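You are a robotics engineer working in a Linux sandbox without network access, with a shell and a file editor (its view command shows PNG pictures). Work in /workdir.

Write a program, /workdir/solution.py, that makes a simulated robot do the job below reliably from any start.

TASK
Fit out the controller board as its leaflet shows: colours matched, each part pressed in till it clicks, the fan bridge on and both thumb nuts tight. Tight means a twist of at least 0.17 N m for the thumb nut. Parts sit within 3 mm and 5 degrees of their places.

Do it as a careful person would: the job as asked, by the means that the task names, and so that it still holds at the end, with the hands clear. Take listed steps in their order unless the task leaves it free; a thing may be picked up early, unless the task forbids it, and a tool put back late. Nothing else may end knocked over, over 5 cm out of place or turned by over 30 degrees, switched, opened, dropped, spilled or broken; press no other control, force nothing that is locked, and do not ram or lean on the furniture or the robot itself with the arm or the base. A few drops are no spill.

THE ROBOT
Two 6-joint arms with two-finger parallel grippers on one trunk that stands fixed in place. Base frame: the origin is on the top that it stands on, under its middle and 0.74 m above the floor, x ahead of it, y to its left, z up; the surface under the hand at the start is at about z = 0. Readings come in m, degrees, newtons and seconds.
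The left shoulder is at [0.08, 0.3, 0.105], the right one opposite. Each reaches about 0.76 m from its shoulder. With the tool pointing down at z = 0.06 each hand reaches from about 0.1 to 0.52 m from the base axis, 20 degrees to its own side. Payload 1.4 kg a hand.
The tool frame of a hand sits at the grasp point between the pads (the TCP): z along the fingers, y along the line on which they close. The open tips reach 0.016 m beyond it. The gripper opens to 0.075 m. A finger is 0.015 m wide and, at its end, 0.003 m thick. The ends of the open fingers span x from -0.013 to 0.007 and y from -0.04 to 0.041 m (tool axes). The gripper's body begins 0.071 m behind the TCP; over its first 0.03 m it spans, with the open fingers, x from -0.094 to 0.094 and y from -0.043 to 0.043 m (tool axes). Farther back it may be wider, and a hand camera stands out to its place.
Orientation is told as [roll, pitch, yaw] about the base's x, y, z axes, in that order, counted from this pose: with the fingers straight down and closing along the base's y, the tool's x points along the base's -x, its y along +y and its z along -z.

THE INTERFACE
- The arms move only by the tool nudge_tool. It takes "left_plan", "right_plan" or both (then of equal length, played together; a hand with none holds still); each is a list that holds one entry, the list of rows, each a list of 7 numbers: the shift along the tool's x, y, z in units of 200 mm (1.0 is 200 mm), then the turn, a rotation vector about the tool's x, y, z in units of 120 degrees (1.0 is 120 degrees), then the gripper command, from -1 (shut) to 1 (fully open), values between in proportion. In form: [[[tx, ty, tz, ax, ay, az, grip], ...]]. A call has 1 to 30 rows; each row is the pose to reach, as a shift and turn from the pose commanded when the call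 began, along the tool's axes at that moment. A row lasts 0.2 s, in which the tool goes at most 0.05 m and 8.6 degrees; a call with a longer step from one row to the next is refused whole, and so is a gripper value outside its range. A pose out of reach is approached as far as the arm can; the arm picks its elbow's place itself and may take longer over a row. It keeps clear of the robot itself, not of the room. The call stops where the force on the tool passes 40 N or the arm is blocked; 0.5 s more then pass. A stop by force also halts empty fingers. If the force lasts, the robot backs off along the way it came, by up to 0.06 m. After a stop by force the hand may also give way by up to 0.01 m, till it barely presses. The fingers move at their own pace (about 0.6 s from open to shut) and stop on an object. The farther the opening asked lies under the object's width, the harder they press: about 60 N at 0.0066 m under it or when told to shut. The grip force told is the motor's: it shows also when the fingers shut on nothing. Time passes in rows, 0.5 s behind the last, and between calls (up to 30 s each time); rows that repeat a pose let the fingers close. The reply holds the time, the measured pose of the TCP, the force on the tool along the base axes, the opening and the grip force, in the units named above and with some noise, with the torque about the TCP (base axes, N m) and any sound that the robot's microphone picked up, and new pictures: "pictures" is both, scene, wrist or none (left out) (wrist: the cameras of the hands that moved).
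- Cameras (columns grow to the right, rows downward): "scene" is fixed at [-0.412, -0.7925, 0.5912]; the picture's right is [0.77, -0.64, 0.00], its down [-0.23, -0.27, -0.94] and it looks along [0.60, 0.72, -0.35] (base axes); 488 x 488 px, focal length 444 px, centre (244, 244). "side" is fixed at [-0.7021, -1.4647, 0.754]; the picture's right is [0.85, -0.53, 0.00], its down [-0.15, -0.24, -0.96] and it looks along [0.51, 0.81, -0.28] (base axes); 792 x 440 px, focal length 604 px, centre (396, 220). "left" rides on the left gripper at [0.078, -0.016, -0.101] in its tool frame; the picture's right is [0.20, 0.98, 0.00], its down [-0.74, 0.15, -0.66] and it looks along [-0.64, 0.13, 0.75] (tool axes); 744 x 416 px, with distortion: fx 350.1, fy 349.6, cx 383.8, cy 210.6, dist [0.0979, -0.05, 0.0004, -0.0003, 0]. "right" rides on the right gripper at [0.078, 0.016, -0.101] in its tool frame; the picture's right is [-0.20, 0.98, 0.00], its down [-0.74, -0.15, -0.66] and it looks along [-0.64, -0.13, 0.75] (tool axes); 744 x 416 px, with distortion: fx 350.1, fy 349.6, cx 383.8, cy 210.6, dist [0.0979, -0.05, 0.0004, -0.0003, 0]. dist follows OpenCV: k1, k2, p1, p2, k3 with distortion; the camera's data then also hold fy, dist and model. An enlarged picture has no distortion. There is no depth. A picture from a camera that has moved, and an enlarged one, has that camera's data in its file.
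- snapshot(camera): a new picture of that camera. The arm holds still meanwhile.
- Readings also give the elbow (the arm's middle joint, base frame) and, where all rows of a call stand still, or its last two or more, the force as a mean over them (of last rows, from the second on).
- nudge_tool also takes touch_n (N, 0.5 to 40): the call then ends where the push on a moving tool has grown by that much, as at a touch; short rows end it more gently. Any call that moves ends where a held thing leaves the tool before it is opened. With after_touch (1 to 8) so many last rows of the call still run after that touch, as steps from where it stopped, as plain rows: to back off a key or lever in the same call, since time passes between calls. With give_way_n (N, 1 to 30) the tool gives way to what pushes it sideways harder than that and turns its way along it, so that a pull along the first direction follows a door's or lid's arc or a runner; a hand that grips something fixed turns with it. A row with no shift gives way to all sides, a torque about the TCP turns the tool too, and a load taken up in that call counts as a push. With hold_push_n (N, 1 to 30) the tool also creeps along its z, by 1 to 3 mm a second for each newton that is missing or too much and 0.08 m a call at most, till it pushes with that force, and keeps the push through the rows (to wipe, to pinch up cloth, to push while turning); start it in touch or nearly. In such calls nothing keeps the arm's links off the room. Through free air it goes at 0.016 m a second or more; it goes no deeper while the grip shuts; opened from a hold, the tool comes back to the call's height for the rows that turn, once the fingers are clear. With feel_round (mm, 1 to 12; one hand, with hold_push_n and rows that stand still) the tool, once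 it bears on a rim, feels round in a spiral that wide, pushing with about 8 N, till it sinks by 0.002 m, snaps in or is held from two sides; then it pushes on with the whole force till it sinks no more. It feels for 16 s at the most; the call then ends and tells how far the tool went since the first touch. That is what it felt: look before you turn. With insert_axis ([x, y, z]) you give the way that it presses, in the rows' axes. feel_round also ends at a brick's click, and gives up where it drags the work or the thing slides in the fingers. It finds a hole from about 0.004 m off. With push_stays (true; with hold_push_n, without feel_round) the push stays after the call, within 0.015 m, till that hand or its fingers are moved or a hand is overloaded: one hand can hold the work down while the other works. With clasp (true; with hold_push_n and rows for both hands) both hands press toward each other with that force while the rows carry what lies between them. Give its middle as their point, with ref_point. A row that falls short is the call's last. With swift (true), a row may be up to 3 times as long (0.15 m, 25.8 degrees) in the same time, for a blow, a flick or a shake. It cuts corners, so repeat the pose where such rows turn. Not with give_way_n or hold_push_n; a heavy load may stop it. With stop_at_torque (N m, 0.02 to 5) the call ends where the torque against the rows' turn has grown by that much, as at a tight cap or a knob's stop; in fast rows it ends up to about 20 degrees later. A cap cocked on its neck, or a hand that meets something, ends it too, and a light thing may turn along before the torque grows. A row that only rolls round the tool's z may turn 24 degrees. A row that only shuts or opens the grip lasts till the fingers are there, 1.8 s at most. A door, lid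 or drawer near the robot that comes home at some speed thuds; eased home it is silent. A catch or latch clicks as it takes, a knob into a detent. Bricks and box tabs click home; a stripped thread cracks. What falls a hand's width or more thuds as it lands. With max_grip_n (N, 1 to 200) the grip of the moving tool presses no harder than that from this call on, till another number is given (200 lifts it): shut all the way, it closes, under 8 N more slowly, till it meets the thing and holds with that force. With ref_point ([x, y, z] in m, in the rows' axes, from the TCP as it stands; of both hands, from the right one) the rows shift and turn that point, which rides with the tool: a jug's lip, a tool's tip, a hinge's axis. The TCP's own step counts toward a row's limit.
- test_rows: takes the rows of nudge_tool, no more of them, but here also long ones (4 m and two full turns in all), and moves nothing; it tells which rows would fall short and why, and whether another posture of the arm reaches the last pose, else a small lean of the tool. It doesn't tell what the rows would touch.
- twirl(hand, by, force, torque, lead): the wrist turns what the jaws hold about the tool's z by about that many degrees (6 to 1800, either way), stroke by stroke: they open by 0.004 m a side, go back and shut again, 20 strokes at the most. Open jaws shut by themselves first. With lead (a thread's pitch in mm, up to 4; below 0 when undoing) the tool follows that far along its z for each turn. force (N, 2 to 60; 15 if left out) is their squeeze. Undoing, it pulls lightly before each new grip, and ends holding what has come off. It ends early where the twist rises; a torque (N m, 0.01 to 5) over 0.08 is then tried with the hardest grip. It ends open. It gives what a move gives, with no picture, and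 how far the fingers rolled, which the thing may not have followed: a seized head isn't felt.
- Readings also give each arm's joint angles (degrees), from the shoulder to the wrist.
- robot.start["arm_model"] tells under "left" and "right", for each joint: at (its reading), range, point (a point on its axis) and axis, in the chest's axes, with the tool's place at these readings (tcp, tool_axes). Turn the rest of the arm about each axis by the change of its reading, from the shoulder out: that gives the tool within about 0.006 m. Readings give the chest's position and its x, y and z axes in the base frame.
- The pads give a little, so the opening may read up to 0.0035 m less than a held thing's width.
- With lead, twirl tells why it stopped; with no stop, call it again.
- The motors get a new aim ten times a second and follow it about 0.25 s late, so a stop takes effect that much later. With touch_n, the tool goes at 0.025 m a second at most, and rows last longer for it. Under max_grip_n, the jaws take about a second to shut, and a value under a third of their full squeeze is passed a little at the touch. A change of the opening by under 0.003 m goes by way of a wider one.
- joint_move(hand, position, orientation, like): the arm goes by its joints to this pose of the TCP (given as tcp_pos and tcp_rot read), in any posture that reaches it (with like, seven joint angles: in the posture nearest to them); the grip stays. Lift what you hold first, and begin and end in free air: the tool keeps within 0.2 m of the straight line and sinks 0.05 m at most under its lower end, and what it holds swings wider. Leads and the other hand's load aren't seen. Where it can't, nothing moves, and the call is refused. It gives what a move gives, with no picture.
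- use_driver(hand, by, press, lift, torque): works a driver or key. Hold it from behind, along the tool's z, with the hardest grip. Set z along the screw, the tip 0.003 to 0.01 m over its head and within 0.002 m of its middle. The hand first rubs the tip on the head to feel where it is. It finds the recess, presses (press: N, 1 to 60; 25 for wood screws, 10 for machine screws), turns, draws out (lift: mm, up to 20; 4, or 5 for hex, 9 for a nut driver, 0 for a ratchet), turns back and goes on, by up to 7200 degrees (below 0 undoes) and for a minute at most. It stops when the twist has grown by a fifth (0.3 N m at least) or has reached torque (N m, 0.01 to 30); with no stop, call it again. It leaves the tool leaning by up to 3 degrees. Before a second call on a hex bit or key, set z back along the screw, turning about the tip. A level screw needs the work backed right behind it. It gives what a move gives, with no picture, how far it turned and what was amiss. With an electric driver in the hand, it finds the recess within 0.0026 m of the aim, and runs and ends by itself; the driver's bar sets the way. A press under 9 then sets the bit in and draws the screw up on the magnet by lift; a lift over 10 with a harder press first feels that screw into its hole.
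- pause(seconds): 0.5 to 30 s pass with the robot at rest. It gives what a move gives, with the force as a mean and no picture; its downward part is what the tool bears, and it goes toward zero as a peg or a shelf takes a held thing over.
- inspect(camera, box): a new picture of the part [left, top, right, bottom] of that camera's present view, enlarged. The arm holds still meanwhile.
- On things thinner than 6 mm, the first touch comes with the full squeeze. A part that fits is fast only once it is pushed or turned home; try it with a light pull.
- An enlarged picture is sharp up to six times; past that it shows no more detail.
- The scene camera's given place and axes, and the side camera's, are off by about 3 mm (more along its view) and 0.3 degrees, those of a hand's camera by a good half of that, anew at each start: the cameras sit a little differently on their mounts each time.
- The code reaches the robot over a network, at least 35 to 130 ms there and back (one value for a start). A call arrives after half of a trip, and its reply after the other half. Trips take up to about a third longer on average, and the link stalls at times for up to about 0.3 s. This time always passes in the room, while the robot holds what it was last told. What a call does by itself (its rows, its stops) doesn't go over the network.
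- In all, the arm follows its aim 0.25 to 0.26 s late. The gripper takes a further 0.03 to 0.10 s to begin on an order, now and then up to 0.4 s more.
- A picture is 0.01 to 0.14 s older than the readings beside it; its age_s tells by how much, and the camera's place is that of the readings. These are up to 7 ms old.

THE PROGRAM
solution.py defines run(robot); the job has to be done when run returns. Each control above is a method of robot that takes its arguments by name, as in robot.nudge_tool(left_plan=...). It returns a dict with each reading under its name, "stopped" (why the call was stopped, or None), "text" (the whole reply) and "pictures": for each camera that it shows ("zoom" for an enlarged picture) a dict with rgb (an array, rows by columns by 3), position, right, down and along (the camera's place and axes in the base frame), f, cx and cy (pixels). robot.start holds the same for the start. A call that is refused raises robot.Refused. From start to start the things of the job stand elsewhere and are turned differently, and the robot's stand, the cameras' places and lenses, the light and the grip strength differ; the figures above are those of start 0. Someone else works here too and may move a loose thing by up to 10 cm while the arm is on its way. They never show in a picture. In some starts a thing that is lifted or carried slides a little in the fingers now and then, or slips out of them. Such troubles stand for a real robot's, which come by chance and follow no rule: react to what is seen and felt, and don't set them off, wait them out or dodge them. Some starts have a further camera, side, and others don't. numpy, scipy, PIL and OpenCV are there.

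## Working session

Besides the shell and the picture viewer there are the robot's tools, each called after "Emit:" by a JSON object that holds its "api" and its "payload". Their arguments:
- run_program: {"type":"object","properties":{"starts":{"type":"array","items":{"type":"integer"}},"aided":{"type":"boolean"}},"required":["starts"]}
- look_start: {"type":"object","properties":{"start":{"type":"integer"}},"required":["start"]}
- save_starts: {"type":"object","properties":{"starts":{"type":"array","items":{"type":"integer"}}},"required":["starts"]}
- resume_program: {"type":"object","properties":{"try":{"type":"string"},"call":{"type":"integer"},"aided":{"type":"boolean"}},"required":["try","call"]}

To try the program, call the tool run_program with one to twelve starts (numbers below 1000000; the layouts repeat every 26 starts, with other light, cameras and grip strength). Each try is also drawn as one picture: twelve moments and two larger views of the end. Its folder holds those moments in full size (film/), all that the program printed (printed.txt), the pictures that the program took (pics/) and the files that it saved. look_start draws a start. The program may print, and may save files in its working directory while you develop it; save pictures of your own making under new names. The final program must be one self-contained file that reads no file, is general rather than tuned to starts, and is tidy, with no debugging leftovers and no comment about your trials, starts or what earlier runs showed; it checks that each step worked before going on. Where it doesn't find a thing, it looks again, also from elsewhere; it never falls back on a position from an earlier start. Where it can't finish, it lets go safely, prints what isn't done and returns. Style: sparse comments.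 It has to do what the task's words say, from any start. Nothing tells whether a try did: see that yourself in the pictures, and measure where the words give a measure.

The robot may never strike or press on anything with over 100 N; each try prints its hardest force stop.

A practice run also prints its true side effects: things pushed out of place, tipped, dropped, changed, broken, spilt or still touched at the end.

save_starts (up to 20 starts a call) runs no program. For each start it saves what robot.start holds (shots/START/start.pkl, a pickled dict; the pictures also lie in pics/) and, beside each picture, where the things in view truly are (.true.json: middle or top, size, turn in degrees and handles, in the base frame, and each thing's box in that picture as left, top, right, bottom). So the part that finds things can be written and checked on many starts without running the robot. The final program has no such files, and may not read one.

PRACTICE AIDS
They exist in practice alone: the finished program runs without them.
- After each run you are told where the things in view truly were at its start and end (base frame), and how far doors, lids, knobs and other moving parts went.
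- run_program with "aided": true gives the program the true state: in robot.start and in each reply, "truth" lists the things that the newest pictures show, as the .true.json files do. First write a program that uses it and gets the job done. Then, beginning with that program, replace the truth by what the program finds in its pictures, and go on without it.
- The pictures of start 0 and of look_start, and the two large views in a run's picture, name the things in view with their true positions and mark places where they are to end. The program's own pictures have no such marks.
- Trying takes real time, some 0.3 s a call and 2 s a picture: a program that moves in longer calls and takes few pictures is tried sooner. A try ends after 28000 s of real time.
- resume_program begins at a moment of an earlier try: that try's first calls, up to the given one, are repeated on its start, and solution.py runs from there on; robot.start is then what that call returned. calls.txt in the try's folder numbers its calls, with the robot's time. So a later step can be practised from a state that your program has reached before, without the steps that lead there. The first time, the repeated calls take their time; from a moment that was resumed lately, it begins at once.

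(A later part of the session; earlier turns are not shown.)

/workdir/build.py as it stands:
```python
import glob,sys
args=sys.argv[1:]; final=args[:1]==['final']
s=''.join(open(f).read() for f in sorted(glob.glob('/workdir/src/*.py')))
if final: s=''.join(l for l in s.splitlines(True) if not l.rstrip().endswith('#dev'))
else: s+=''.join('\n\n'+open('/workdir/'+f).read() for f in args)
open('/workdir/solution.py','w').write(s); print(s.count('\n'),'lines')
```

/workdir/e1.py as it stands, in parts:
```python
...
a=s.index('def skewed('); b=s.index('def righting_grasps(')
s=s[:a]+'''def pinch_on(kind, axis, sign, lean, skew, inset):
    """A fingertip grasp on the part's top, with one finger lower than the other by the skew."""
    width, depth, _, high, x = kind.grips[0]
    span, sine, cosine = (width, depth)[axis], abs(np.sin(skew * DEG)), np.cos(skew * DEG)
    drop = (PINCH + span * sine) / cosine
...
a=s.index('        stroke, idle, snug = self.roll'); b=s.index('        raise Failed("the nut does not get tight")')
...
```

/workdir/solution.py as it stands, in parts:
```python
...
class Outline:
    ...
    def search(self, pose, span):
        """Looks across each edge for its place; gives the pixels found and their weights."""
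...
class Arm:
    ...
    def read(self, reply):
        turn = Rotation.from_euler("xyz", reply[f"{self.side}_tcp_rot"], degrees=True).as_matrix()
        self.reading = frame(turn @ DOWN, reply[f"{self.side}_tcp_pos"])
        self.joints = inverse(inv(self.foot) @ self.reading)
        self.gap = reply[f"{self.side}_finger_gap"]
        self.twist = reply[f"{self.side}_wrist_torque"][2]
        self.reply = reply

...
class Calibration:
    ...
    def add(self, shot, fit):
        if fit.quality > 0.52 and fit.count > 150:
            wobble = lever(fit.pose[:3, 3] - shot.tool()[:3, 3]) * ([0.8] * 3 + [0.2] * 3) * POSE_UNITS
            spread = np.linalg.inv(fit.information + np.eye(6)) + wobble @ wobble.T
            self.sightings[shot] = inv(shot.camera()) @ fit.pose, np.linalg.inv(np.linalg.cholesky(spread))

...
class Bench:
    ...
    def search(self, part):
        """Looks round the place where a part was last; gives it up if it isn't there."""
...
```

View /workdir/v/b.png

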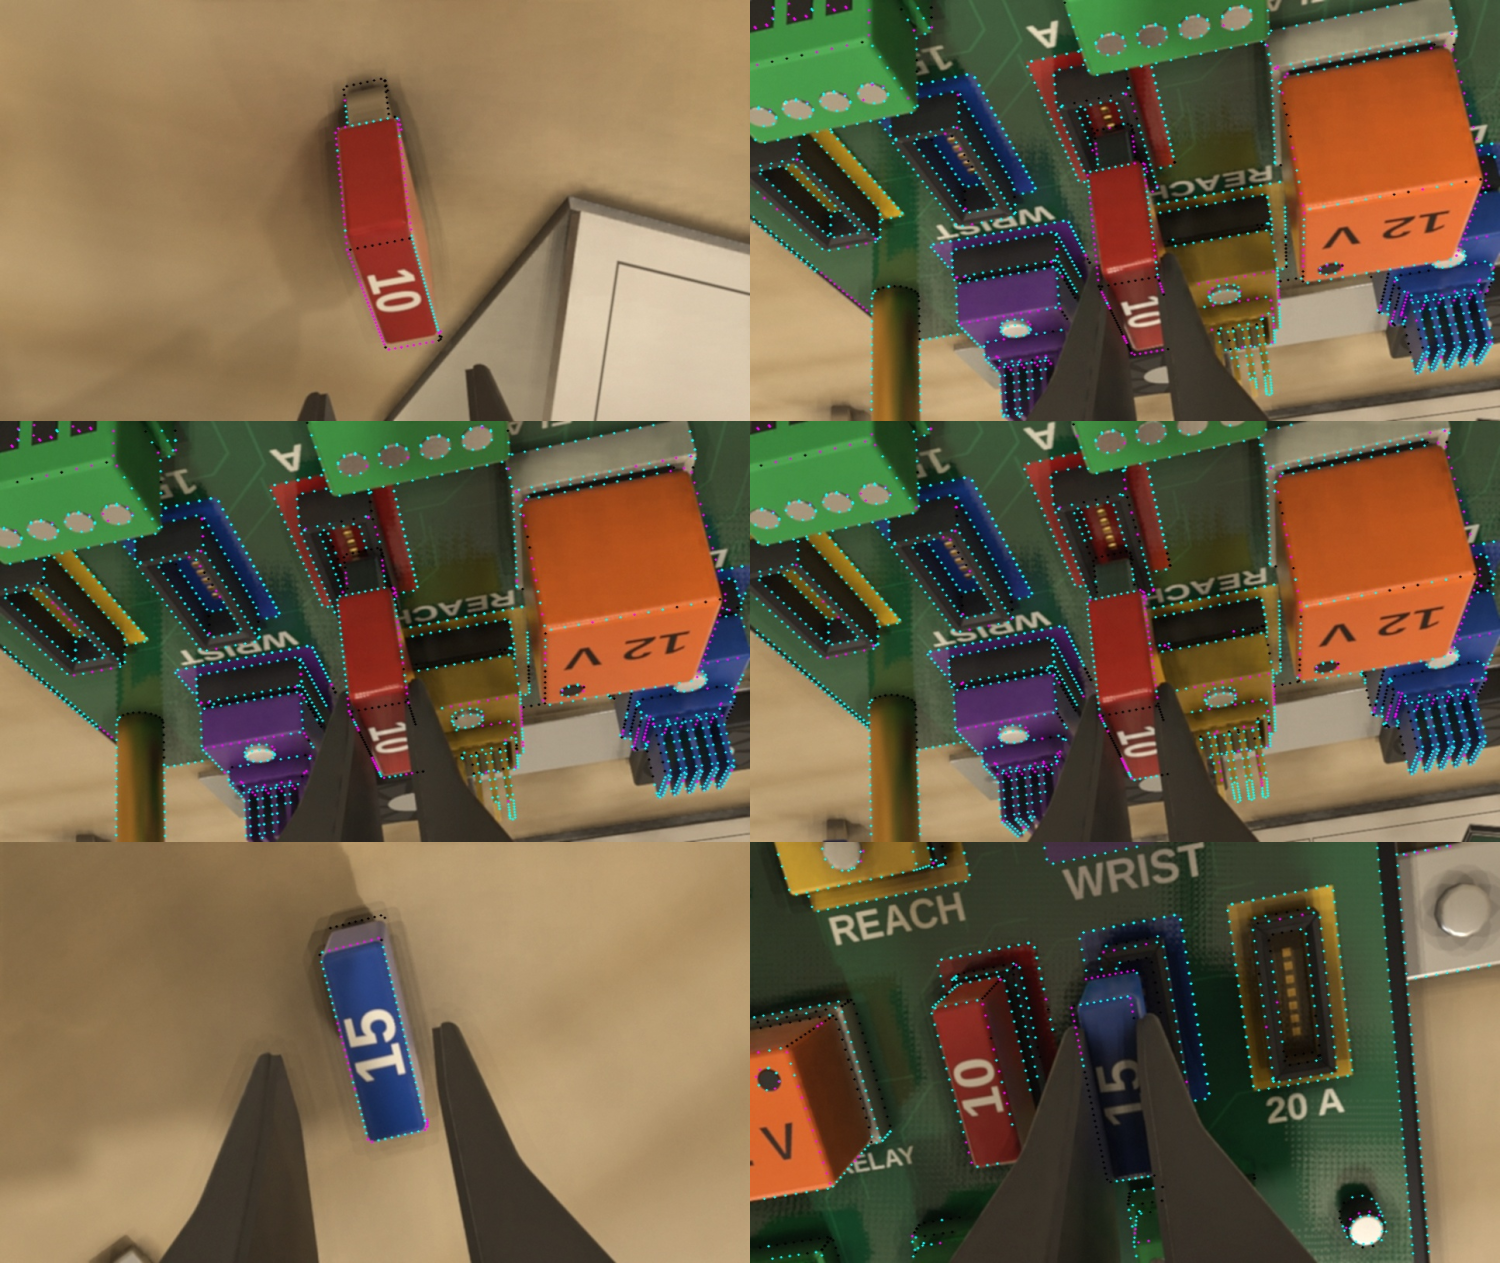

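```bash
cd /workdir; python build.py final; cat > lint.py <<'E'
import ast,re,collections
s=open('solution.py').read(); t=ast.parse(s)
words=collections.Counter(re.findall(r'[A-Za-z_]\w*',re.sub(r'""".*?"""','',s,flags=re.S)))
names=set()
for n in ast.walk(t):
    if isinstance(n,(ast.FunctionDef,ast.ClassDef)): names.add(n.name)
    if isinstance(n,ast.Name) and isinstance(n.ctx,ast.Store): names.add(n.id)
    if isinstance(n,ast.Attribute) and isinstance(n.ctx,ast.Store): names.add(n.attr)
    if isinstance(n,ast.alias): names.add(n.name.split('.')[-1])
    if isinstance(n,ast.arg): names.add(n.arg)
print('once',sorted(n for n in names if words[n]==1))
loads={n.attr for n in ast.walk(t) if isinstance(n,ast.Attribute) and isinstance(n.ctx,ast.Load)}
print('attr never read',{n.attr for n in ast.walk(t) if isinstance(n,ast.Attribute) and isinstance(n.ctx,ast.Store)}-loads)
for f in ast.walk(t):
    if isinstance(f,ast.FunctionDef):
        st={n.id for n in ast.walk(f) if isinstance(n,ast.Name) and isinstance(n.ctx,ast.Store)}|{a.arg for a in f.args.args}
        ld={n.id for n in ast.walk(f) if isinstance(n,ast.Name) and isinstance(n.ctx,ast.Load)}
        if st-ld-{'_','self'}: print('unused in',f.name,st-ld-{'_','self'})
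print('dev' , [l for l in s.split('\n') if re.search(r'\bdev',l)])
L=[(i+1,len(l)) for i,l in enumerate(s.split('\n')) if len(l)>120]; print(len(L),'long lines',max([n for _,n in L],default=0))
E
python lint.py; awk 'length>120 && !/#dev$/ {print FILENAME":"FNR":"$0}' src/*.py | cut -c5-
```

```text
2030 lines
once ['numpy', 'wrapped']
attr never read {'found', 'outlines'}
dev []
42 long lines 143
b_models.py:30:        weight = np.average(self.shape.centres, 0, [np.ptp(piece.corners, axis=0).prod() for piece in self.shape.pieces])
b_models.py:59:    return Kind(f"{colour} fuse", colour, [box(6, 24, 0, 8.7, "pale"), box(9, 28.8, 8.7, 28.7, colour, bevel=0.6), label],
c_track.py:136:        contrast = np.clip(contrast / np.where(same, 0.35, 0.1 + 0.5 * np.linalg.norm(expected, axis=1)[:, None]), 0, 1.5)
d_kin.py:68:    bend = np.arccos(np.clip((out ** 2 + up ** 2 - UPPER_ARM ** 2 - fore ** 2) / (2 * UPPER_ARM * fore), -1, np.cos(least_bend)))
e_arm.py:148:        return list(self.joints_for(np.array([stepped(start, change * k / count) for k in range(1, count + 1)]), 10 * DEG))
f_find.py:134:            guess = max((patch.match(guess @ frame(rot(Z * turn * DEG))) for turn in turns), key=lambda match: match.evidence).pose
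f_find.py:203:            rivals.append(next(match for match in matches if np.linalg.norm(step_between(matches[0].pose, match.pose)[3:]) > 2.5))
g_calib.py:65:                    self.add(shot, fit_board(shot, self.board, 0 if shot in self.sightings else 0.03 if count > 1 else 0.06))
h_map.py:71:    return all(np.linalg.norm((spot - match.middle)[:2]) > min(0.015, 1.2 * match.kind.shape.radius) for match in matches)
i_plan.py:13:FINGER_BALLS = np.array([[-5, -5, -5, 15], [-10, -3, -16, 17], [-42, 10, -45, 13], [-80, 13, -70, 15], [-7, 9, -64, 18]])
i_plan.py:14:BODY_BALLS = np.array([[82, -20, -102, 14], [-17, 15, -87, 26], [-17, -15, -87, 26], [-57, 0, -85, 35], [-44, 0, -150, 35]])
i_plan.py:40:    return HAND[which] @ tools[:, :3, :3].transpose(0, 2, 1) + tools[:, None, :3, 3] + spread[..., None] * tools[:, None, :3, 1]
i_plan.py:60:    for floor, (points, least) in itertools.product(floors, ((TIPS, 1.3 * MM if any(tilts) else low + lift * MM), (HEELS, 4 * MM))):
i_plan.py:68:        return Grasp(Key(grip, axis, sign, lean), frame(turn, origins[costs.argmin()]), 2 * half[axis], 2 * half[axis] + SLACK,
i_plan.py:91:    tips = [x, 0, high - drop] + np.sign(skew) * (turn[:, 1] * gap - closing * span) / 2 + unit(along * [1, 1, 0]) * inset * MM
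i_plan.py:128:            ends = [(tilt, spare * np.sign(tilt))] if abs(tilt) < 125 else [(side * abs(tilt), side * 100) for side in (-1, 1)]
i_plan.py:146:    rooms = [from_line(pivots[:, 1], pivots[:, 2]) - 0.047, from_line(mast, mast + Z) - 0.075, from_line(other, other + Z) - 0.075]
i_plan.py:147:    rooms += [np.linalg.norm(np.maximum(np.abs(points - foot) - [0.012, 0.079, 0.053], 0), axis=2) - 0.028 for foot in (0, other)]
i_plan.py:178:                np.minimum(hit, 2) * 4 + np.minimum(hit, 30) * 0.5 + np.minimum(graze, 6) * 0.5 + np.minimum(near, 25) * 0.05
i_plan.py:179:                + 4 * crowding ** 3 + np.maximum(1 - margins[batch] / (12 * DEG), 0) + 2 * (1 + tools[steep[batch], 2, 2])
i_plan.py:202:        return self.costs(arm, places @ tool, opening) + np.where(self.most[(0, *map_cells(points))].max(-1) > 0, np.inf, 0)
i_plan.py:205:        """The first moves of the ways to bring a part to its goal, by way of the table if need be; the cheapest first."""
i_plan.py:219:        sources, goals, plain = pose @ kind.turns if upright(pose) else pose[None], goal @ kind.turns, upright_grasps(kind)
i_plan.py:225:            puts.append(Move(costs.min() + (min(grasp.key.lean, 0) / 30) ** 2, arm, grasp, None, goals[costs.argmin()], True))
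i_plan.py:245:                             for grasp in righting_grasps(kind, rest) if flips(grasp.rest) < left for arm in arms] if left else lasts
i_plan.py:247:                        then.cost + self.costs(then.arm, spots @ rest @ then.grasp.tool, then.grasp.opening) for then in nexts), np.inf)
i_plan.py:248:                costs = self.landing_costs(move.arm, kind, places, move.grasp.tool, move.grasp.opening) + detours + onward[key]
i_plan.py:249:                moves.append(move._replace(cost=move.cost + costs.min() + REGRASP, target=places.reshape(-1, 4, 4)[costs.argmin()]))
i_plan.py:255:            return np.vstack([np.linspace(a, b, int(np.abs(b - a).max() / (5 * DEG)) + 2) for a, b in zip(stations, stations[1:])])
i_plan.py:272:        points = np.hstack([hand_at(tools, opening, slice(None, None, 2)), load @ tools[:, :3, :3].transpose(0, 2, 1) + tools[:, None, :3, 3]])
i_plan.py:281:        """Joint angles from which the camera sees the point clear of the fingers, with their costs; nearer is better."""
i_plan.py:282:        turns = [rot(Z * yaw * DEG) @ DOWN @ rot(Y * lean * DEG) for yaw in range(0, 360, 20) for lean in range(-50, 31, 10)]
j_look.py:70:        self.assembly = Shape(self.assembly.pieces + [piece.placed(seat.pose @ turn) for piece in part.kind.shape.pieces], 2.0)
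j_look.py:162:        """Places the part anew by an enlarged picture, first by following its edges if so told; tells whether it was there."""
j_look.py:192:            options = [option for option in options if option[1] is not arm or np.abs(option[2] - joints).max() > 50 * DEG]
k_job.py:48:                       or arm.allows(ground.route(arm, arm.joints, above, arm.opening) + [joints]) for above, joints in ends):
k_job.py:56:        present = part.merit > 0.6 and upright(part.pose) or self.examine(self.overlook(part.middle, (0.08, 0.13, 0.18)), part)
k_job.py:69:            if present and near and self.ground(part).costs(arm, part.pose @ move.grasp.tool, arm.opening) < move.cost + 3:
k_job.py:132:            slides = [stepped(guess, axes @ [0, 0, slide * MM, 0, turn * DEG, 0]) for turn in (-14, 0, 14) for slide in (0, 4, 8)]
k_job.py:171:        steps = [np.array([share * swing * np.cos(2.4 * k), share * swing * np.sin(2.4 * k), height, 0, 0, share * twist * np.sin(k)])
k_job.py:215:        stroke = [arm.joints] + [joints for joints in self.roll(arm.pose, self.hold.place[:3, 3]) if joints[5] > arm.joints[5]]
k_job.py:289:        tools, openings = place @ np.array([grasp.tool for grasp in grasps]), np.array([grasp.opening for grasp in grasps])
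```

```bash
cd /workdir && python lint.py && wc -l src/*.py && awk 'length>120 && !/#dev$/ {print FILENAME":"FNR":"$0}' src/*.py
```

```text
once ['numpy', 'wrapped']
attr never read {'found', 'outlines'}
dev []
42 long lines 143
   234 src/a_geo.py
   123 src/b_models.py
   189 src/c_track.py
    72 src/d_kin.py
   183 src/e_arm.py
   216 src/f_find.py
    69 src/g_calib.py
    71 src/h_map.py
   286 src/i_plan.py
   209 src/j_look.py
   399 src/k_job.py
  2051 total
src/b_models.py:30:        weight = np.average(self.shape.centres, 0, [np.ptp(piece.corners, axis=0).prod() for piece in self.shape.pieces])
src/b_models.py:59:    return Kind(f"{colour} fuse", colour, [box(6, 24, 0, 8.7, "pale"), box(9, 28.8, 8.7, 28.7, colour, bevel=0.6), label],
src/c_track.py:136:        contrast = np.clip(contrast / np.where(same, 0.35, 0.1 + 0.5 * np.linalg.norm(expected, axis=1)[:, None]), 0, 1.5)
src/d_kin.py:68:    bend = np.arccos(np.clip((out ** 2 + up ** 2 - UPPER_ARM ** 2 - fore ** 2) / (2 * UPPER_ARM * fore), -1, np.cos(least_bend)))
src/e_arm.py:148:        return list(self.joints_for(np.array([stepped(start, change * k / count) for k in range(1, count + 1)]), 10 * DEG))
src/f_find.py:134:            guess = max((patch.match(guess @ frame(rot(Z * turn * DEG))) for turn in turns), key=lambda match: match.evidence).pose
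src/f_find.py:203:            rivals.append(next(match for match in matches if np.linalg.norm(step_between(matches[0].pose, match.pose)[3:]) > 2.5))
src/g_calib.py:65:                    self.add(shot, fit_board(shot, self.board, 0 if shot in self.sightings else 0.03 if count > 1 else 0.06))
src/h_map.py:71:    return all(np.linalg.norm((spot - match.middle)[:2]) > min(0.015, 1.2 * match.kind.shape.radius) for match in matches)
src/i_plan.py:13:FINGER_BALLS = np.array([[-5, -5, -5, 15], [-10, -3, -16, 17], [-42, 10, -45, 13], [-80, 13, -70, 15], [-7, 9, -64, 18]])
src/i_plan.py:14:BODY_BALLS = np.array([[82, -20, -102, 14], [-17, 15, -87, 26], [-17, -15, -87, 26], [-57, 0, -85, 35], [-44, 0, -150, 35]])
src/i_plan.py:40:    return HAND[which] @ tools[:, :3, :3].transpose(0, 2, 1) + tools[:, None, :3, 3] + spread[..., None] * tools[:, None, :3, 1]
src/i_plan.py:60:    for floor, (points, least) in itertools.product(floors, ((TIPS, 1.3 * MM if any(tilts) else low + lift * MM), (HEELS, 4 * MM))):
src/i_plan.py:68:        return Grasp(Key(grip, axis, sign, lean), frame(turn, origins[costs.argmin()]), 2 * half[axis], 2 * half[axis] + SLACK,
src/i_plan.py:91:    tips = [x, 0, high - drop] + np.sign(skew) * (turn[:, 1] * gap - closing * span) / 2 + unit(along * [1, 1, 0]) * inset * MM
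src/i_plan.py:128:            ends = [(tilt, spare * np.sign(tilt))] if abs(tilt) < 125 else [(side * abs(tilt), side * 100) for side in (-1, 1)]
src/i_plan.py:146:    rooms = [from_line(pivots[:, 1], pivots[:, 2]) - 0.047, from_line(mast, mast + Z) - 0.075, from_line(other, other + Z) - 0.075]
src/i_plan.py:147:    rooms += [np.linalg.norm(np.maximum(np.abs(points - foot) - [0.012, 0.079, 0.053], 0), axis=2) - 0.028 for foot in (0, other)]
src/i_plan.py:178:                np.minimum(hit, 2) * 4 + np.minimum(hit, 30) * 0.5 + np.minimum(graze, 6) * 0.5 + np.minimum(near, 25) * 0.05
src/i_plan.py:179:                + 4 * crowding ** 3 + np.maximum(1 - margins[batch] / (12 * DEG), 0) + 2 * (1 + tools[steep[batch], 2, 2])
src/i_plan.py:202:        return self.costs(arm, places @ tool, opening) + np.where(self.most[(0, *map_cells(points))].max(-1) > 0, np.inf, 0)
src/i_plan.py:205:        """The first moves of the ways to bring a part to its goal, by way of the table if need be; the cheapest first."""
src/i_plan.py:219:        sources, goals, plain = pose @ kind.turns if upright(pose) else pose[None], goal @ kind.turns, upright_grasps(kind)
src/i_plan.py:225:            puts.append(Move(costs.min() + (min(grasp.key.lean, 0) / 30) ** 2, arm, grasp, None, goals[costs.argmin()], True))
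src/i_plan.py:245:                             for grasp in righting_grasps(kind, rest) if flips(grasp.rest) < left for arm in arms] if left else lasts
src/i_plan.py:247:                        then.cost + self.costs(then.arm, spots @ rest @ then.grasp.tool, then.grasp.opening) for then in nexts), np.inf)
src/i_plan.py:248:                costs = self.landing_costs(move.arm, kind, places, move.grasp.tool, move.grasp.opening) + detours + onward[key]
src/i_plan.py:249:                moves.append(move._replace(cost=move.cost + costs.min() + REGRASP, target=places.reshape(-1, 4, 4)[costs.argmin()]))
src/i_plan.py:255:            return np.vstack([np.linspace(a, b, int(np.abs(b - a).max() / (5 * DEG)) + 2) for a, b in zip(stations, stations[1:])])
src/i_plan.py:272:        points = np.hstack([hand_at(tools, opening, slice(None, None, 2)), load @ tools[:, :3, :3].transpose(0, 2, 1) + tools[:, None, :3, 3]])
src/i_plan.py:281:        """Joint angles from which the camera sees the point clear of the fingers, with their costs; nearer is better."""
src/i_plan.py:282:        turns = [rot(Z * yaw * DEG) @ DOWN @ rot(Y * lean * DEG) for yaw in range(0, 360, 20) for lean in range(-50, 31, 10)]
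src/j_look.py:70:        self.assembly = Shape(self.assembly.pieces + [piece.placed(seat.pose @ turn) for piece in part.kind.shape.pieces], 2.0)
src/j_look.py:162:        """Places the part anew by an enlarged picture, first by following its edges if so told; tells whether it was there."""
src/j_look.py:192:            options = [option for option in options if option[1] is not arm or np.abs(option[2] - joints).max() > 50 * DEG]
src/k_job.py:48:                       or arm.allows(ground.route(arm, arm.joints, above, arm.opening) + [joints]) for above, joints in ends):
src/k_job.py:56:        present = part.merit > 0.6 and upright(part.pose) or self.examine(self.overlook(part.middle, (0.08, 0.13, 0.18)), part)
src/k_job.py:69:            if present and near and self.ground(part).costs(arm, part.pose @ move.grasp.tool, arm.opening) < move.cost + 3:
src/k_job.py:132:            slides = [stepped(guess, axes @ [0, 0, slide * MM, 0, turn * DEG, 0]) for turn in (-14, 0, 14) for slide in (0, 4, 8)]
src/k_job.py:171:        steps = [np.array([share * swing * np.cos(2.4 * k), share * swing * np.sin(2.4 * k), height, 0, 0, share * twist * np.sin(k)])
src/k_job.py:215:        stroke = [arm.joints] + [joints for joints in self.roll(arm.pose, self.hold.place[:3, 3]) if joints[5] > arm.joints[5]]
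src/k_job.py:289:        tools, openings = place @ np.array([grasp.tool for grasp in grasps]), np.array([grasp.opening for grasp in grasps])
```

```bash
cd /workdir && cat build.py && cat edit.py && grep -n "wrapped" *.py src/*.py | grep -v "^solution.py" | head; grep -n "outlines\|\.found" src/*.py dev.py | head -20
```

```text
import glob,sys
args=sys.argv[1:]; final=args[:1]==['final']
s=''.join(open(f).read() for f in sorted(glob.glob('/workdir/src/*.py')))
if final: s=''.join(l for l in s.splitlines(True) if not l.rstrip().endswith('#dev'))
else: s+=''.join('\n\n'+open('/workdir/'+f).read() for f in args)
open('/workdir/solution.py','w').write(s); print(s.count('\n'),'lines')
def edit(f,*pairs):
    s=open(f).read()
    for old,new in pairs:
        assert s.count(old)==1, (s.count(old),old)
        s=s.replace(old,new)
    open(f,'w').write(s)
def between(f,a,b):
    s=open(f).read(); i=s.index(a); return s[i:s.index(b,i) if b else None]
t1.py:19:            txt+=f"{f.merit:.2f}"+(f"({wrapped((yaw_of(m[0])-yaw_of(f.pose))*k.symmetry)/k.symmetry/DEG:.0f})" if m else 'x' if len(G)>=n else '?')+' '
src/a_geo.py:82:def wrapped(angle):
src/c_track.py:170:                outlines = [Outline(view, shape, self.pose, list(others)) for view in views]
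src/c_track.py:171:                outlines, traced_at = [o for o in outlines if len(o.points)], self.pose
src/c_track.py:172:            if not outlines:
src/c_track.py:174:            found = [o.search(self.pose, span) for o in outlines]
src/c_track.py:178:                    o.errors(self.pose, pixels) for o, (pixels, _) in zip(outlines, found))))
src/c_track.py:185:            marked = np.concatenate([o.inner != o.outer for o in outlines])
src/c_track.py:189:            self.outlines, self.found = outlines, found
src/f_find.py:66:        outlines = np.split(places, np.cumsum([len(piece.corners) for piece in shape.pieces])[:-1])
src/f_find.py:69:            cv2.fillConvexPoly(labels, cv2.convexHull(outlines[index]), int(shape.colours[index]), shift=4)
```

```bash
cd /workdir && cat src/a_geo.py src/b_models.py
```

```text
"""Fits out the arm controller board, guided by the hand cameras."""
import contextlib
import functools
import itertools
from collections import namedtuple

import cv2
import numpy as np
from scipy import ndimage
from scipy.optimize import least_squares
from scipy.spatial import ConvexHull
from scipy.spatial.transform import Rotation

MM = 1e-3
DEG = np.pi / 180
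X, Y, Z = np.eye(3)
DOWN = np.diag([-1.0, 1.0, -1.0])


# ---------------------------------------------------------------- geometry

def unit(v):
    return v / np.maximum(np.linalg.norm(v, axis=-1, keepdims=True), 1e-12)


def cross(a, b):
    return a[..., [1, 2, 0]] * b[..., [2, 0, 1]] - a[..., [2, 0, 1]] * b[..., [1, 2, 0]]


def rot(vector):
    return cv2.Rodrigues(np.asarray(vector, float))[0]


def rotvec(matrix):
    return Rotation.from_matrix(matrix[:3, :3]).as_rotvec()


def frame(rotation=None, place=(0, 0, 0)):
    pose = np.eye(4)
    if rotation is not None:
        pose[:3, :3] = rotation
    pose[:3, 3] = place
    return pose


def inv(pose):
    return frame(pose[:3, :3].T, -pose[:3, :3].T @ pose[:3, 3])


def apply(pose, points):
    return np.asarray(points) @ pose[:3, :3].T + pose[:3, 3]


def shifted(poses, shift):
    poses = poses.copy()
    poses[..., :3, 3] += shift
    return poses


def stepped(pose, step):
    """The pose shifted by step[:3] and turned about its own origin by step[3:]."""
    return frame(rot(step[3:]) @ pose[:3, :3], pose[:3, 3] + step[:3])


def step_between(start, end):
    return np.r_[end[:3, 3] - start[:3, 3], rotvec(end[:3, :3] @ start[:3, :3].T)]


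def lever(arm):
    """Turns a step about a point into the step of a pose that lies this far from it."""
    return np.block([[np.eye(3), cross(np.eye(3), arm).T], [np.zeros((3, 3)), np.eye(3)]])


def yaw_of(pose):
    return np.arctan2(pose[1, 0], pose[0, 0])


def upright(pose):
    return pose[2, 2] > 0.9


def wrapped(angle):
    return (angle + np.pi) % (2 * np.pi) - np.pi


def nearest_rotation(matrix):
    left, _, right = np.linalg.svd(matrix)
    return left @ right


# ---------------------------------------------------------------- solids

# Mean tone, then its spread: along the streak that gloss and blur draw (x, y), across it, and in brightness.
PALETTE = {
    "wood": (0.115, 0.33, 2.95, 0.01, 0.045, 0.025, 0.25), "red": (0.63, 0.53, 2.55, 0.17, 0.09, 0.06, 0.28),
    "blue": (-0.11, -0.37, 2.58, 0.08, 0.18, 0.05, 0.28), "yellow": (0.18, 0.85, 2.72, 0.02, 0.2, 0.045, 0.3),
    "purple": (0.29, -0.2, 2.56, 0.055, -0.13, 0.055, 0.28), "green": (-0.35, 0.3, 2.72, 0.12, 0.015, 0.055, 0.28),
    "teal": (-0.43, -0.13, 2.7, 0.15, 0.1, 0.055, 0.28), "orange": (0.48, 0.82, 2.78, 0.05, 0.13, 0.045, 0.25),
    "pcb": (-0.26, 0.15, 2.52, 0.09, 0.025, 0.05, 0.22), "black": (0.055, 0.12, 2.35, 0.015, 0.07, 0.04, 0.22),
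    "pale": (0.048, 0.14, 3.02, 0.012, 0.055, 0.032, 0.22), "finger": (0.04, 0.1, 2.55, 0.012, 0.055, 0.03, 0.2),
    "steel": (0.048, 0.14, 2.92, 0.012, 0.055, 0.03, 0.45),
}
COLOUR = {name: index for index, name in enumerate(PALETTE)}


class Piece:
    """A convex solid of one colour; its corners are given in mm."""

    def __init__(self, corners, colour, bevel=0.0, traced=True):
        self.corners = np.array(corners, float) * MM
        self.colour, self.bevel, self.traced = COLOUR[colour], bevel * MM, traced
        hull = ConvexHull(self.corners)
        _, first = np.unique(hull.equations.round(6) + 0.0, axis=0, return_index=True)
        self.planes = hull.equations[first]
        normals = hull.equations[:, :3]
        self.edges = [
            (*self.corners[np.delete(hull.simplices[i], k)], normals[i], normals[j])
            for i, row in enumerate(hull.neighbors) for k, j in enumerate(row)
            if j > i and normals[i] @ normals[j] < 0.9999]

    def placed(self, pose):
        return Piece(apply(pose, self.corners) / MM, list(PALETTE)[self.colour], self.bevel / MM, self.traced)


def prism(outline, z0, z1, colour, **options):
    return Piece([(x, y, z) for x, y in outline for z in (z0, z1)], colour, **options)


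def rectangle(width, depth, x=0.0, y=0.0):
    return [(x + i * width / 2, y + j * depth / 2) for i, j in ((1, 1), (-1, 1), (-1, -1), (1, -1))]


def box(width, depth, z0, z1, colour, x=0.0, y=0.0, **options):
    return prism(rectangle(width, depth, x, y), z0, z1, colour, **options)


def disc(diameter, z0, z1, colour, x=0.0, y=0.0, sides=12, **options):
    angles = np.arange(sides) * 2 * np.pi / sides
    radius = diameter / 2 * 3 / (1 + 2 * np.cos(np.pi / sides))
    outline = np.c_[x + radius * np.cos(angles), y + radius * np.sin(angles)]
    return prism(outline, z0, z1, colour, **options)


def keyed_foot(width, depth, height, key, colour):
    outline = rectangle(width, depth)[1:] + [(width / 2, depth / 2 - key), (width / 2 - key, depth / 2)]
    return prism(outline, 0, height, colour)


def socket(width, depth, z0, z1, colour, x=0.0, y=0.0, wall=2.6, lead=1.1):
    """Four walls whose tops slope inward; width and depth are the outer sizes."""
    outer = rectangle(width, depth, x, y)
    inner = rectangle(width - 2 * wall, depth - 2 * wall, x, y)
    return [Piece([(*outer[k], z) for k in (i - 1, i) for z in (z0, z1)]
                  + [(*inner[k], z) for k in (i - 1, i) for z in (z0, z1 - lead)], colour)
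            for i in range(4)]


class Shape:
    """A rigid union of pieces, with points along its edges for tracking."""

    def __init__(self, pieces, spacing=1.5):
        self.pieces = pieces
        self.planes = np.tile([0.0, 0, 0, -1], (len(pieces), max(len(p.planes) for p in pieces), 1))
        for row, piece in zip(self.planes, pieces):
            row[:len(piece.planes)] = piece.planes
        self.colours = np.array([p.colour for p in pieces])
        self.centres = np.array([(p.corners.min(0) + p.corners.max(0)) / 2 for p in pieces])
        self.radii = np.array([np.linalg.norm(p.corners - c, axis=1).max()
                               for p, c in zip(pieces, self.centres)])
        self.core = max(pieces, key=lambda p: np.ptp(p.corners, axis=0).prod()).planes
        self.corners = np.vstack([p.corners for p in pieces])
        self.centre = (self.corners.min(0) + self.corners.max(0)) / 2
        self.radius = np.linalg.norm(self.corners - self.centre, axis=1).max()
        rows = []
        for piece in pieces:
            for a, b, n1, n2 in piece.edges:
                length = np.linalg.norm(b - a)
                count = int(round(length / (spacing * MM) + 0.3))
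                rows += [np.r_[a + (b - a) * (k + 0.5) / count, (b - a) / length, n1, n2,
                               piece.bevel, piece.traced, piece.colour] for k in range(count)]
        rows = np.array(rows)
        self.trace = rows[rows[:, 13] > 0]

    def back_to_front(self, eye):
        """The order in which to paint the pieces, judged by the faces of the largest one."""
        heights = self.centres @ self.core[:, :3].T + self.core[:, 3]
        facing = np.sign(self.core[:, :3] @ eye + self.core[:, 3])[heights.argmax(1)]
        return np.argsort(np.maximum(heights.max(1), 0) * facing)

    def skin(self, spacing):
        """Points all over the pieces' surfaces, about that many mm apart."""
        points = []
        for piece in self.pieces:
            for triangle in piece.corners[ConvexHull(piece.corners).simplices]:
                count = int(np.ptp(triangle, axis=0).max() / (spacing * MM) * 2) + 1
                points += [np.array([i, j, count - i - j]) @ triangle / count
                           for i in range(count + 1) for j in range(count + 1 - i)]
        points = np.vstack([self.corners, points])
        _, first = np.unique(np.round(points / (spacing * MM)), axis=0, return_index=True)
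        return np.vstack([np.unique(self.corners, axis=0), points[first]])

    def cast(self, origin, rays):
        """Distance, colour and face normal of each unit ray's first hit."""
        reach, colour, normal = np.full(len(rays), np.inf), np.zeros(len(rays), int), np.zeros(rays.shape)
        to_centres = self.centres - origin
        miss = (to_centres ** 2).sum(1) - np.maximum(rays @ to_centres.T, 0) ** 2
        ray, piece = np.nonzero(miss < self.radii ** 2)
        height = (self.planes[..., :3] @ origin + self.planes[..., 3])[piece]
        slope = np.einsum("pfk,pk->pf", self.planes[piece, :, :3], rays[ray])
        crossing = -height / np.where(np.abs(slope) < 1e-9, 1e-9, slope)
        entries = np.where(slope <= -1e-9, crossing, -np.inf)
        entry = entries.max(1)
        hit = np.flatnonzero((entry < np.where(slope > -1e-9, crossing, np.inf).min(1)) & (entry > 0))
        hit = hit[np.argsort(-entry[hit])]
        reach[ray[hit]] = entry[hit]
        colour[ray[hit]] = self.colours[piece[hit]]
        normal[ray[hit]] = self.planes[piece[hit], entries[hit].argmax(1), :3]
        return reach, colour, normal


def cast(bodies, origin, rays):
    """First hits among (shape, pose) bodies: distance, colour, normal and the body's index."""
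    reach, colour = np.full(len(rays), np.inf), np.zeros(len(rays), int)
    normal, owner = np.zeros(rays.shape), np.full(len(rays), -1)
    for index, (shape, pose) in enumerate(bodies):
        to_centre = apply(pose, shape.centre) - origin
        near = np.flatnonzero(to_centre @ to_centre - np.maximum(rays @ to_centre, 0) ** 2 < shape.radius ** 2)
        if len(near):
            far, tint, face = shape.cast(apply(inv(pose), origin), rays[near] @ pose[:3, :3])
            first = far < reach[near]
            near = near[first]
            reach[near], colour[near], owner[near] = far[first], tint[first], index
            normal[near] = face[first] @ pose[:3, :3].T
    return reach, colour, normal, owner


# ---------------------------------------------------------------- the kit and the gripper

PCB_TOP = 12.0
FOOT = 8.0
RIM = 6.9
STANDOFF = 38.2
STUD = 10.3
DRIVER_COLOURS = ("red", "blue", "yellow", "purple")
FUSE_COLOURS = ("red", "blue", "yellow")
COLUMNS = (-69, -23, 23, 69)
FUSE_COLUMNS = (38, 66, 94)
STUD_PLACES = ((-102, 44), (102, 44))


class Kind:
    """A kind of part. Its grips are boxes (width, depth, z0, z1, x) in mm that the jaws may take."""

    def __init__(self, name, colour, pieces, grips, symmetry=1, spacing=1.0):
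        self.name, self.colour, self.symmetry = name, COLOUR[colour], symmetry
        self.shape = Shape(pieces, spacing)
        self.grips = np.array(grips, float) * MM
        self.turns = np.array([frame(rot(Z * 2 * np.pi * k / symmetry)) for k in range(symmetry)])
        self.rests = self._rests()

    def _rests(self):
        """The poses in which the part can lie on the table, the upright one first."""
        corners = self.shape.corners
        weight = np.average(self.shape.centres, 0, [np.ptp(piece.corners, axis=0).prod() for piece in self.shape.pieces])
        rests = [np.eye(4)]
        for plane in ConvexHull(corners).equations:
            rest = frame(Rotation.align_vectors(-Z, plane[:3])[0].as_matrix(), -plane[3] * Z)
            placed = apply(rest, corners) / MM
            base = cv2.convexHull(np.float32(placed[placed[:, 2] < 0.3, :2]))
            steady = cv2.pointPolygonTest(base, tuple(apply(rest, weight)[:2] / MM), True) > 1.2
            if steady and all(rest[2, :3] @ (other @ turn)[2, :3] < 0.97 for other in rests for turn in self.turns):
                rests.append(rest)
        return rests


def driver(colour):
    top = 17.9
    return Kind(f"{colour} driver module", colour, [
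        keyed_foot(18, 28, FOOT, 4.2, "black"), box(23, 33, FOOT, top, colour, bevel=0.6),
        *socket(19.2, 19.2, top, top + 3.9, colour, y=5, wall=2.25, lead=1.0),
        box(10.3, 10.3, top, top + 0.1, "pale", y=5), disc(6.5, top, top + 1.3, "pale", y=-11.1),
    ], [(23, 33, 10, top, 0)])


def heat_sink(colour):
    fins = [box(1.15, 14, 4.6, 17, colour, x=3.21 * k) for k in range(-2, 3)]
    return Kind(f"{colour} heat sink", colour, [box(14, 14, 0, 4.6, colour, bevel=0.3)] + fins,
                [(14, 14, 6.7, 17, 0)], symmetry=2)


def fuse(colour):
    label = box(6, 10, 28.7, 28.75, "wood", traced=False)
    return Kind(f"{colour} fuse", colour, [box(6, 24, 0, 8.7, "pale"), box(9, 28.8, 8.7, 28.7, colour, bevel=0.6), label],
                [(9, 28.8, 13, 28.7, 0)], symmetry=2)


DRIVERS = [driver(colour) for colour in DRIVER_COLOURS]
HEAT_SINKS = [heat_sink(colour) for colour in DRIVER_COLOURS]
FUSES = [fuse(colour) for colour in FUSE_COLOURS]
TERMINAL = Kind("terminal block", "green", [
    keyed_foot(20, 11, FOOT, 3.5, "green"), box(22.8, 13.9, FOOT, 20.8, "green", bevel=0.4),
    *(disc(3.7, 20.8, 21, "pale", 5.12 * (k - 1.5), 1.6, sides=8) for k in range(4)),
    *(box(3, 0.2, 10.4, 15.2, "black", 5.12 * (k - 1.5), -6.98) for k in range(4)),
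], [(22.8, 13.9, 10, 20.8, 0)], spacing=0.8)
PROCESSOR = Kind("processor module", "teal", [
    keyed_foot(46, 16, FOOT, 4, "black"), box(52, 22.2, FOOT, 16.6, "teal", bevel=0.6),
    box(22, 16, 16.6, 19.2, "pale", x=5, bevel=0.3), box(7.3, 9.2, 16.6, 19.5, "pale", x=-22.5, bevel=0.5),
], [(52, 22.2, 9.7, 16.6, 0)])
RELAY = Kind("relay", "orange", [
    keyed_foot(22, 22, FOOT, 4, "black"), box(26, 26, FOOT, 31.7, "orange", bevel=0.6),
    disc(4, 31.7, 31.9, "black", 8.2, 8.2, sides=8),
], [(26, 26, 15, 31.7, 0)])
BRIDGE = Kind("fan bridge", "black", [box(222, 40, 0, 2.4, "pale")] + [piece for side in (-1, 1) for piece in (
    box(39.7, 39.7, 2.4, 14, "black", 46 * side, bevel=0.6), disc(16.2, 14, 14.3, "pale", 46 * side, sides=16),
    disc(7, 2.4, 2.45, "black", 102 * side))],
    [(39.7, 39.7, 5, 14, 46 * side) for side in (-1, 1)], symmetry=2, spacing=2.0)
NUT = Kind("thumb nut", "steel", [
    disc(24.5, 0, 12.3, "wood", sides=24, traced=False), disc(24.2, 12.3, 12.4, "steel", sides=24),
    disc(6.8, 12.4, 12.45, "black", traced=False),
], [(24.5, 24.5, 3.5, 12.4, 0)], symmetry=24)
BRIDGE.rests = BRIDGE.rests[:1]
KINDS = DRIVERS + HEAT_SINKS + [TERMINAL, PROCESSOR, RELAY] + FUSES + [BRIDGE, NUT]


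def board_pieces():
    """The empty board: x to the right, y to the back, the origin on top of its middle."""
    pieces = [box(231.7, 151.6, -PCB_TOP, -3, "black"), box(224, 144, -3, 0, "pcb")]
    for x, colour in zip(COLUMNS, DRIVER_COLOURS):
        pieces += [box(31.2, 41.4, 0, 0.05, colour, x, 44), *socket(23.8, 33.8, 0, RIM, "black", x, 44),
                   *socket(25.8, 16.8, 0, RIM, "green", x, -52)]
    for x, colour in zip(FUSE_COLUMNS, FUSE_COLOURS):
        pieces += [box(19.2, 36.3, 0, 0.05, colour, x, -8), *socket(11.8, 29.8, 0, RIM, "black", x, -8)]
    pieces += socket(51.8, 21.8, 0, RIM, "black", -66, -8) + socket(27.8, 27.8, 0, RIM, "pale", -4, -8)
    for x, y in STUD_PLACES:
        pieces += [disc(10.8, 0, STANDOFF, "yellow", x, y), disc(6, STANDOFF, STANDOFF + STUD, "pale", x, y),
                   disc(8, 0, 7.6, "black", x, -56), disc(6.4, 7.6, 7.7, "pale", x, -56),
                   box(22, 23.6, -PCB_TOP, 2 - PCB_TOP, "pale", 127 * np.sign(x)),
                   disc(9, 2 - PCB_TOP, 5 - PCB_TOP, "pale", 127 * np.sign(x), traced=False)]
    return pieces


def finger_pieces(side, sections, **options):
    """Sections are (z, least x, thickness, set-back of the inner face); side is +1 or -1."""
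    rings = [[(x, side * y, z) for x, y in ((6.1, back), (6.1, thick), (least, back / 2), (least, back / 2 + 1))]
             for z, least, thick, back in sections]
    return [Piece(a + b, "finger", **options) for a, b in zip(rings, rings[1:])]


FINGER_ENDS = ((14.6, -5.6, 2.9, 0), (-9.6, -25.4, 7, 1.4), (-27.2, -42.2, 13.7, 2.9))
FINGER_ROOTS = ((-27.2, -43, 14, 2), (-42, -70, 22, 0), (-52, -98, 27, 0), (-70, -98, 27, 0))
BOARD = Kind("controller board", "pcb", board_pieces(), [], spacing=2.5)
FINGERS = {side: Shape(finger_pieces(side, FINGER_ENDS) + finger_pieces(side, FINGER_ROOTS, traced=False), 1.5)
           for side in (-1, 1)}
PALM = Shape([box(104, 86, -90, -64, "finger", x=-46), disc(60, -200, -90, "finger", x=-44, sides=8)], 6)
ARM_FOOT = Shape([box(76, 204, 0, 20, "finger"), disc(80, 20, 70, "finger")], 50)
MAST = np.array([-0.03, 0.0, 0.0])
CAMERA_CASE = Shape([box(34, 80, -128, -93, "finger", x=86)], 6)
```

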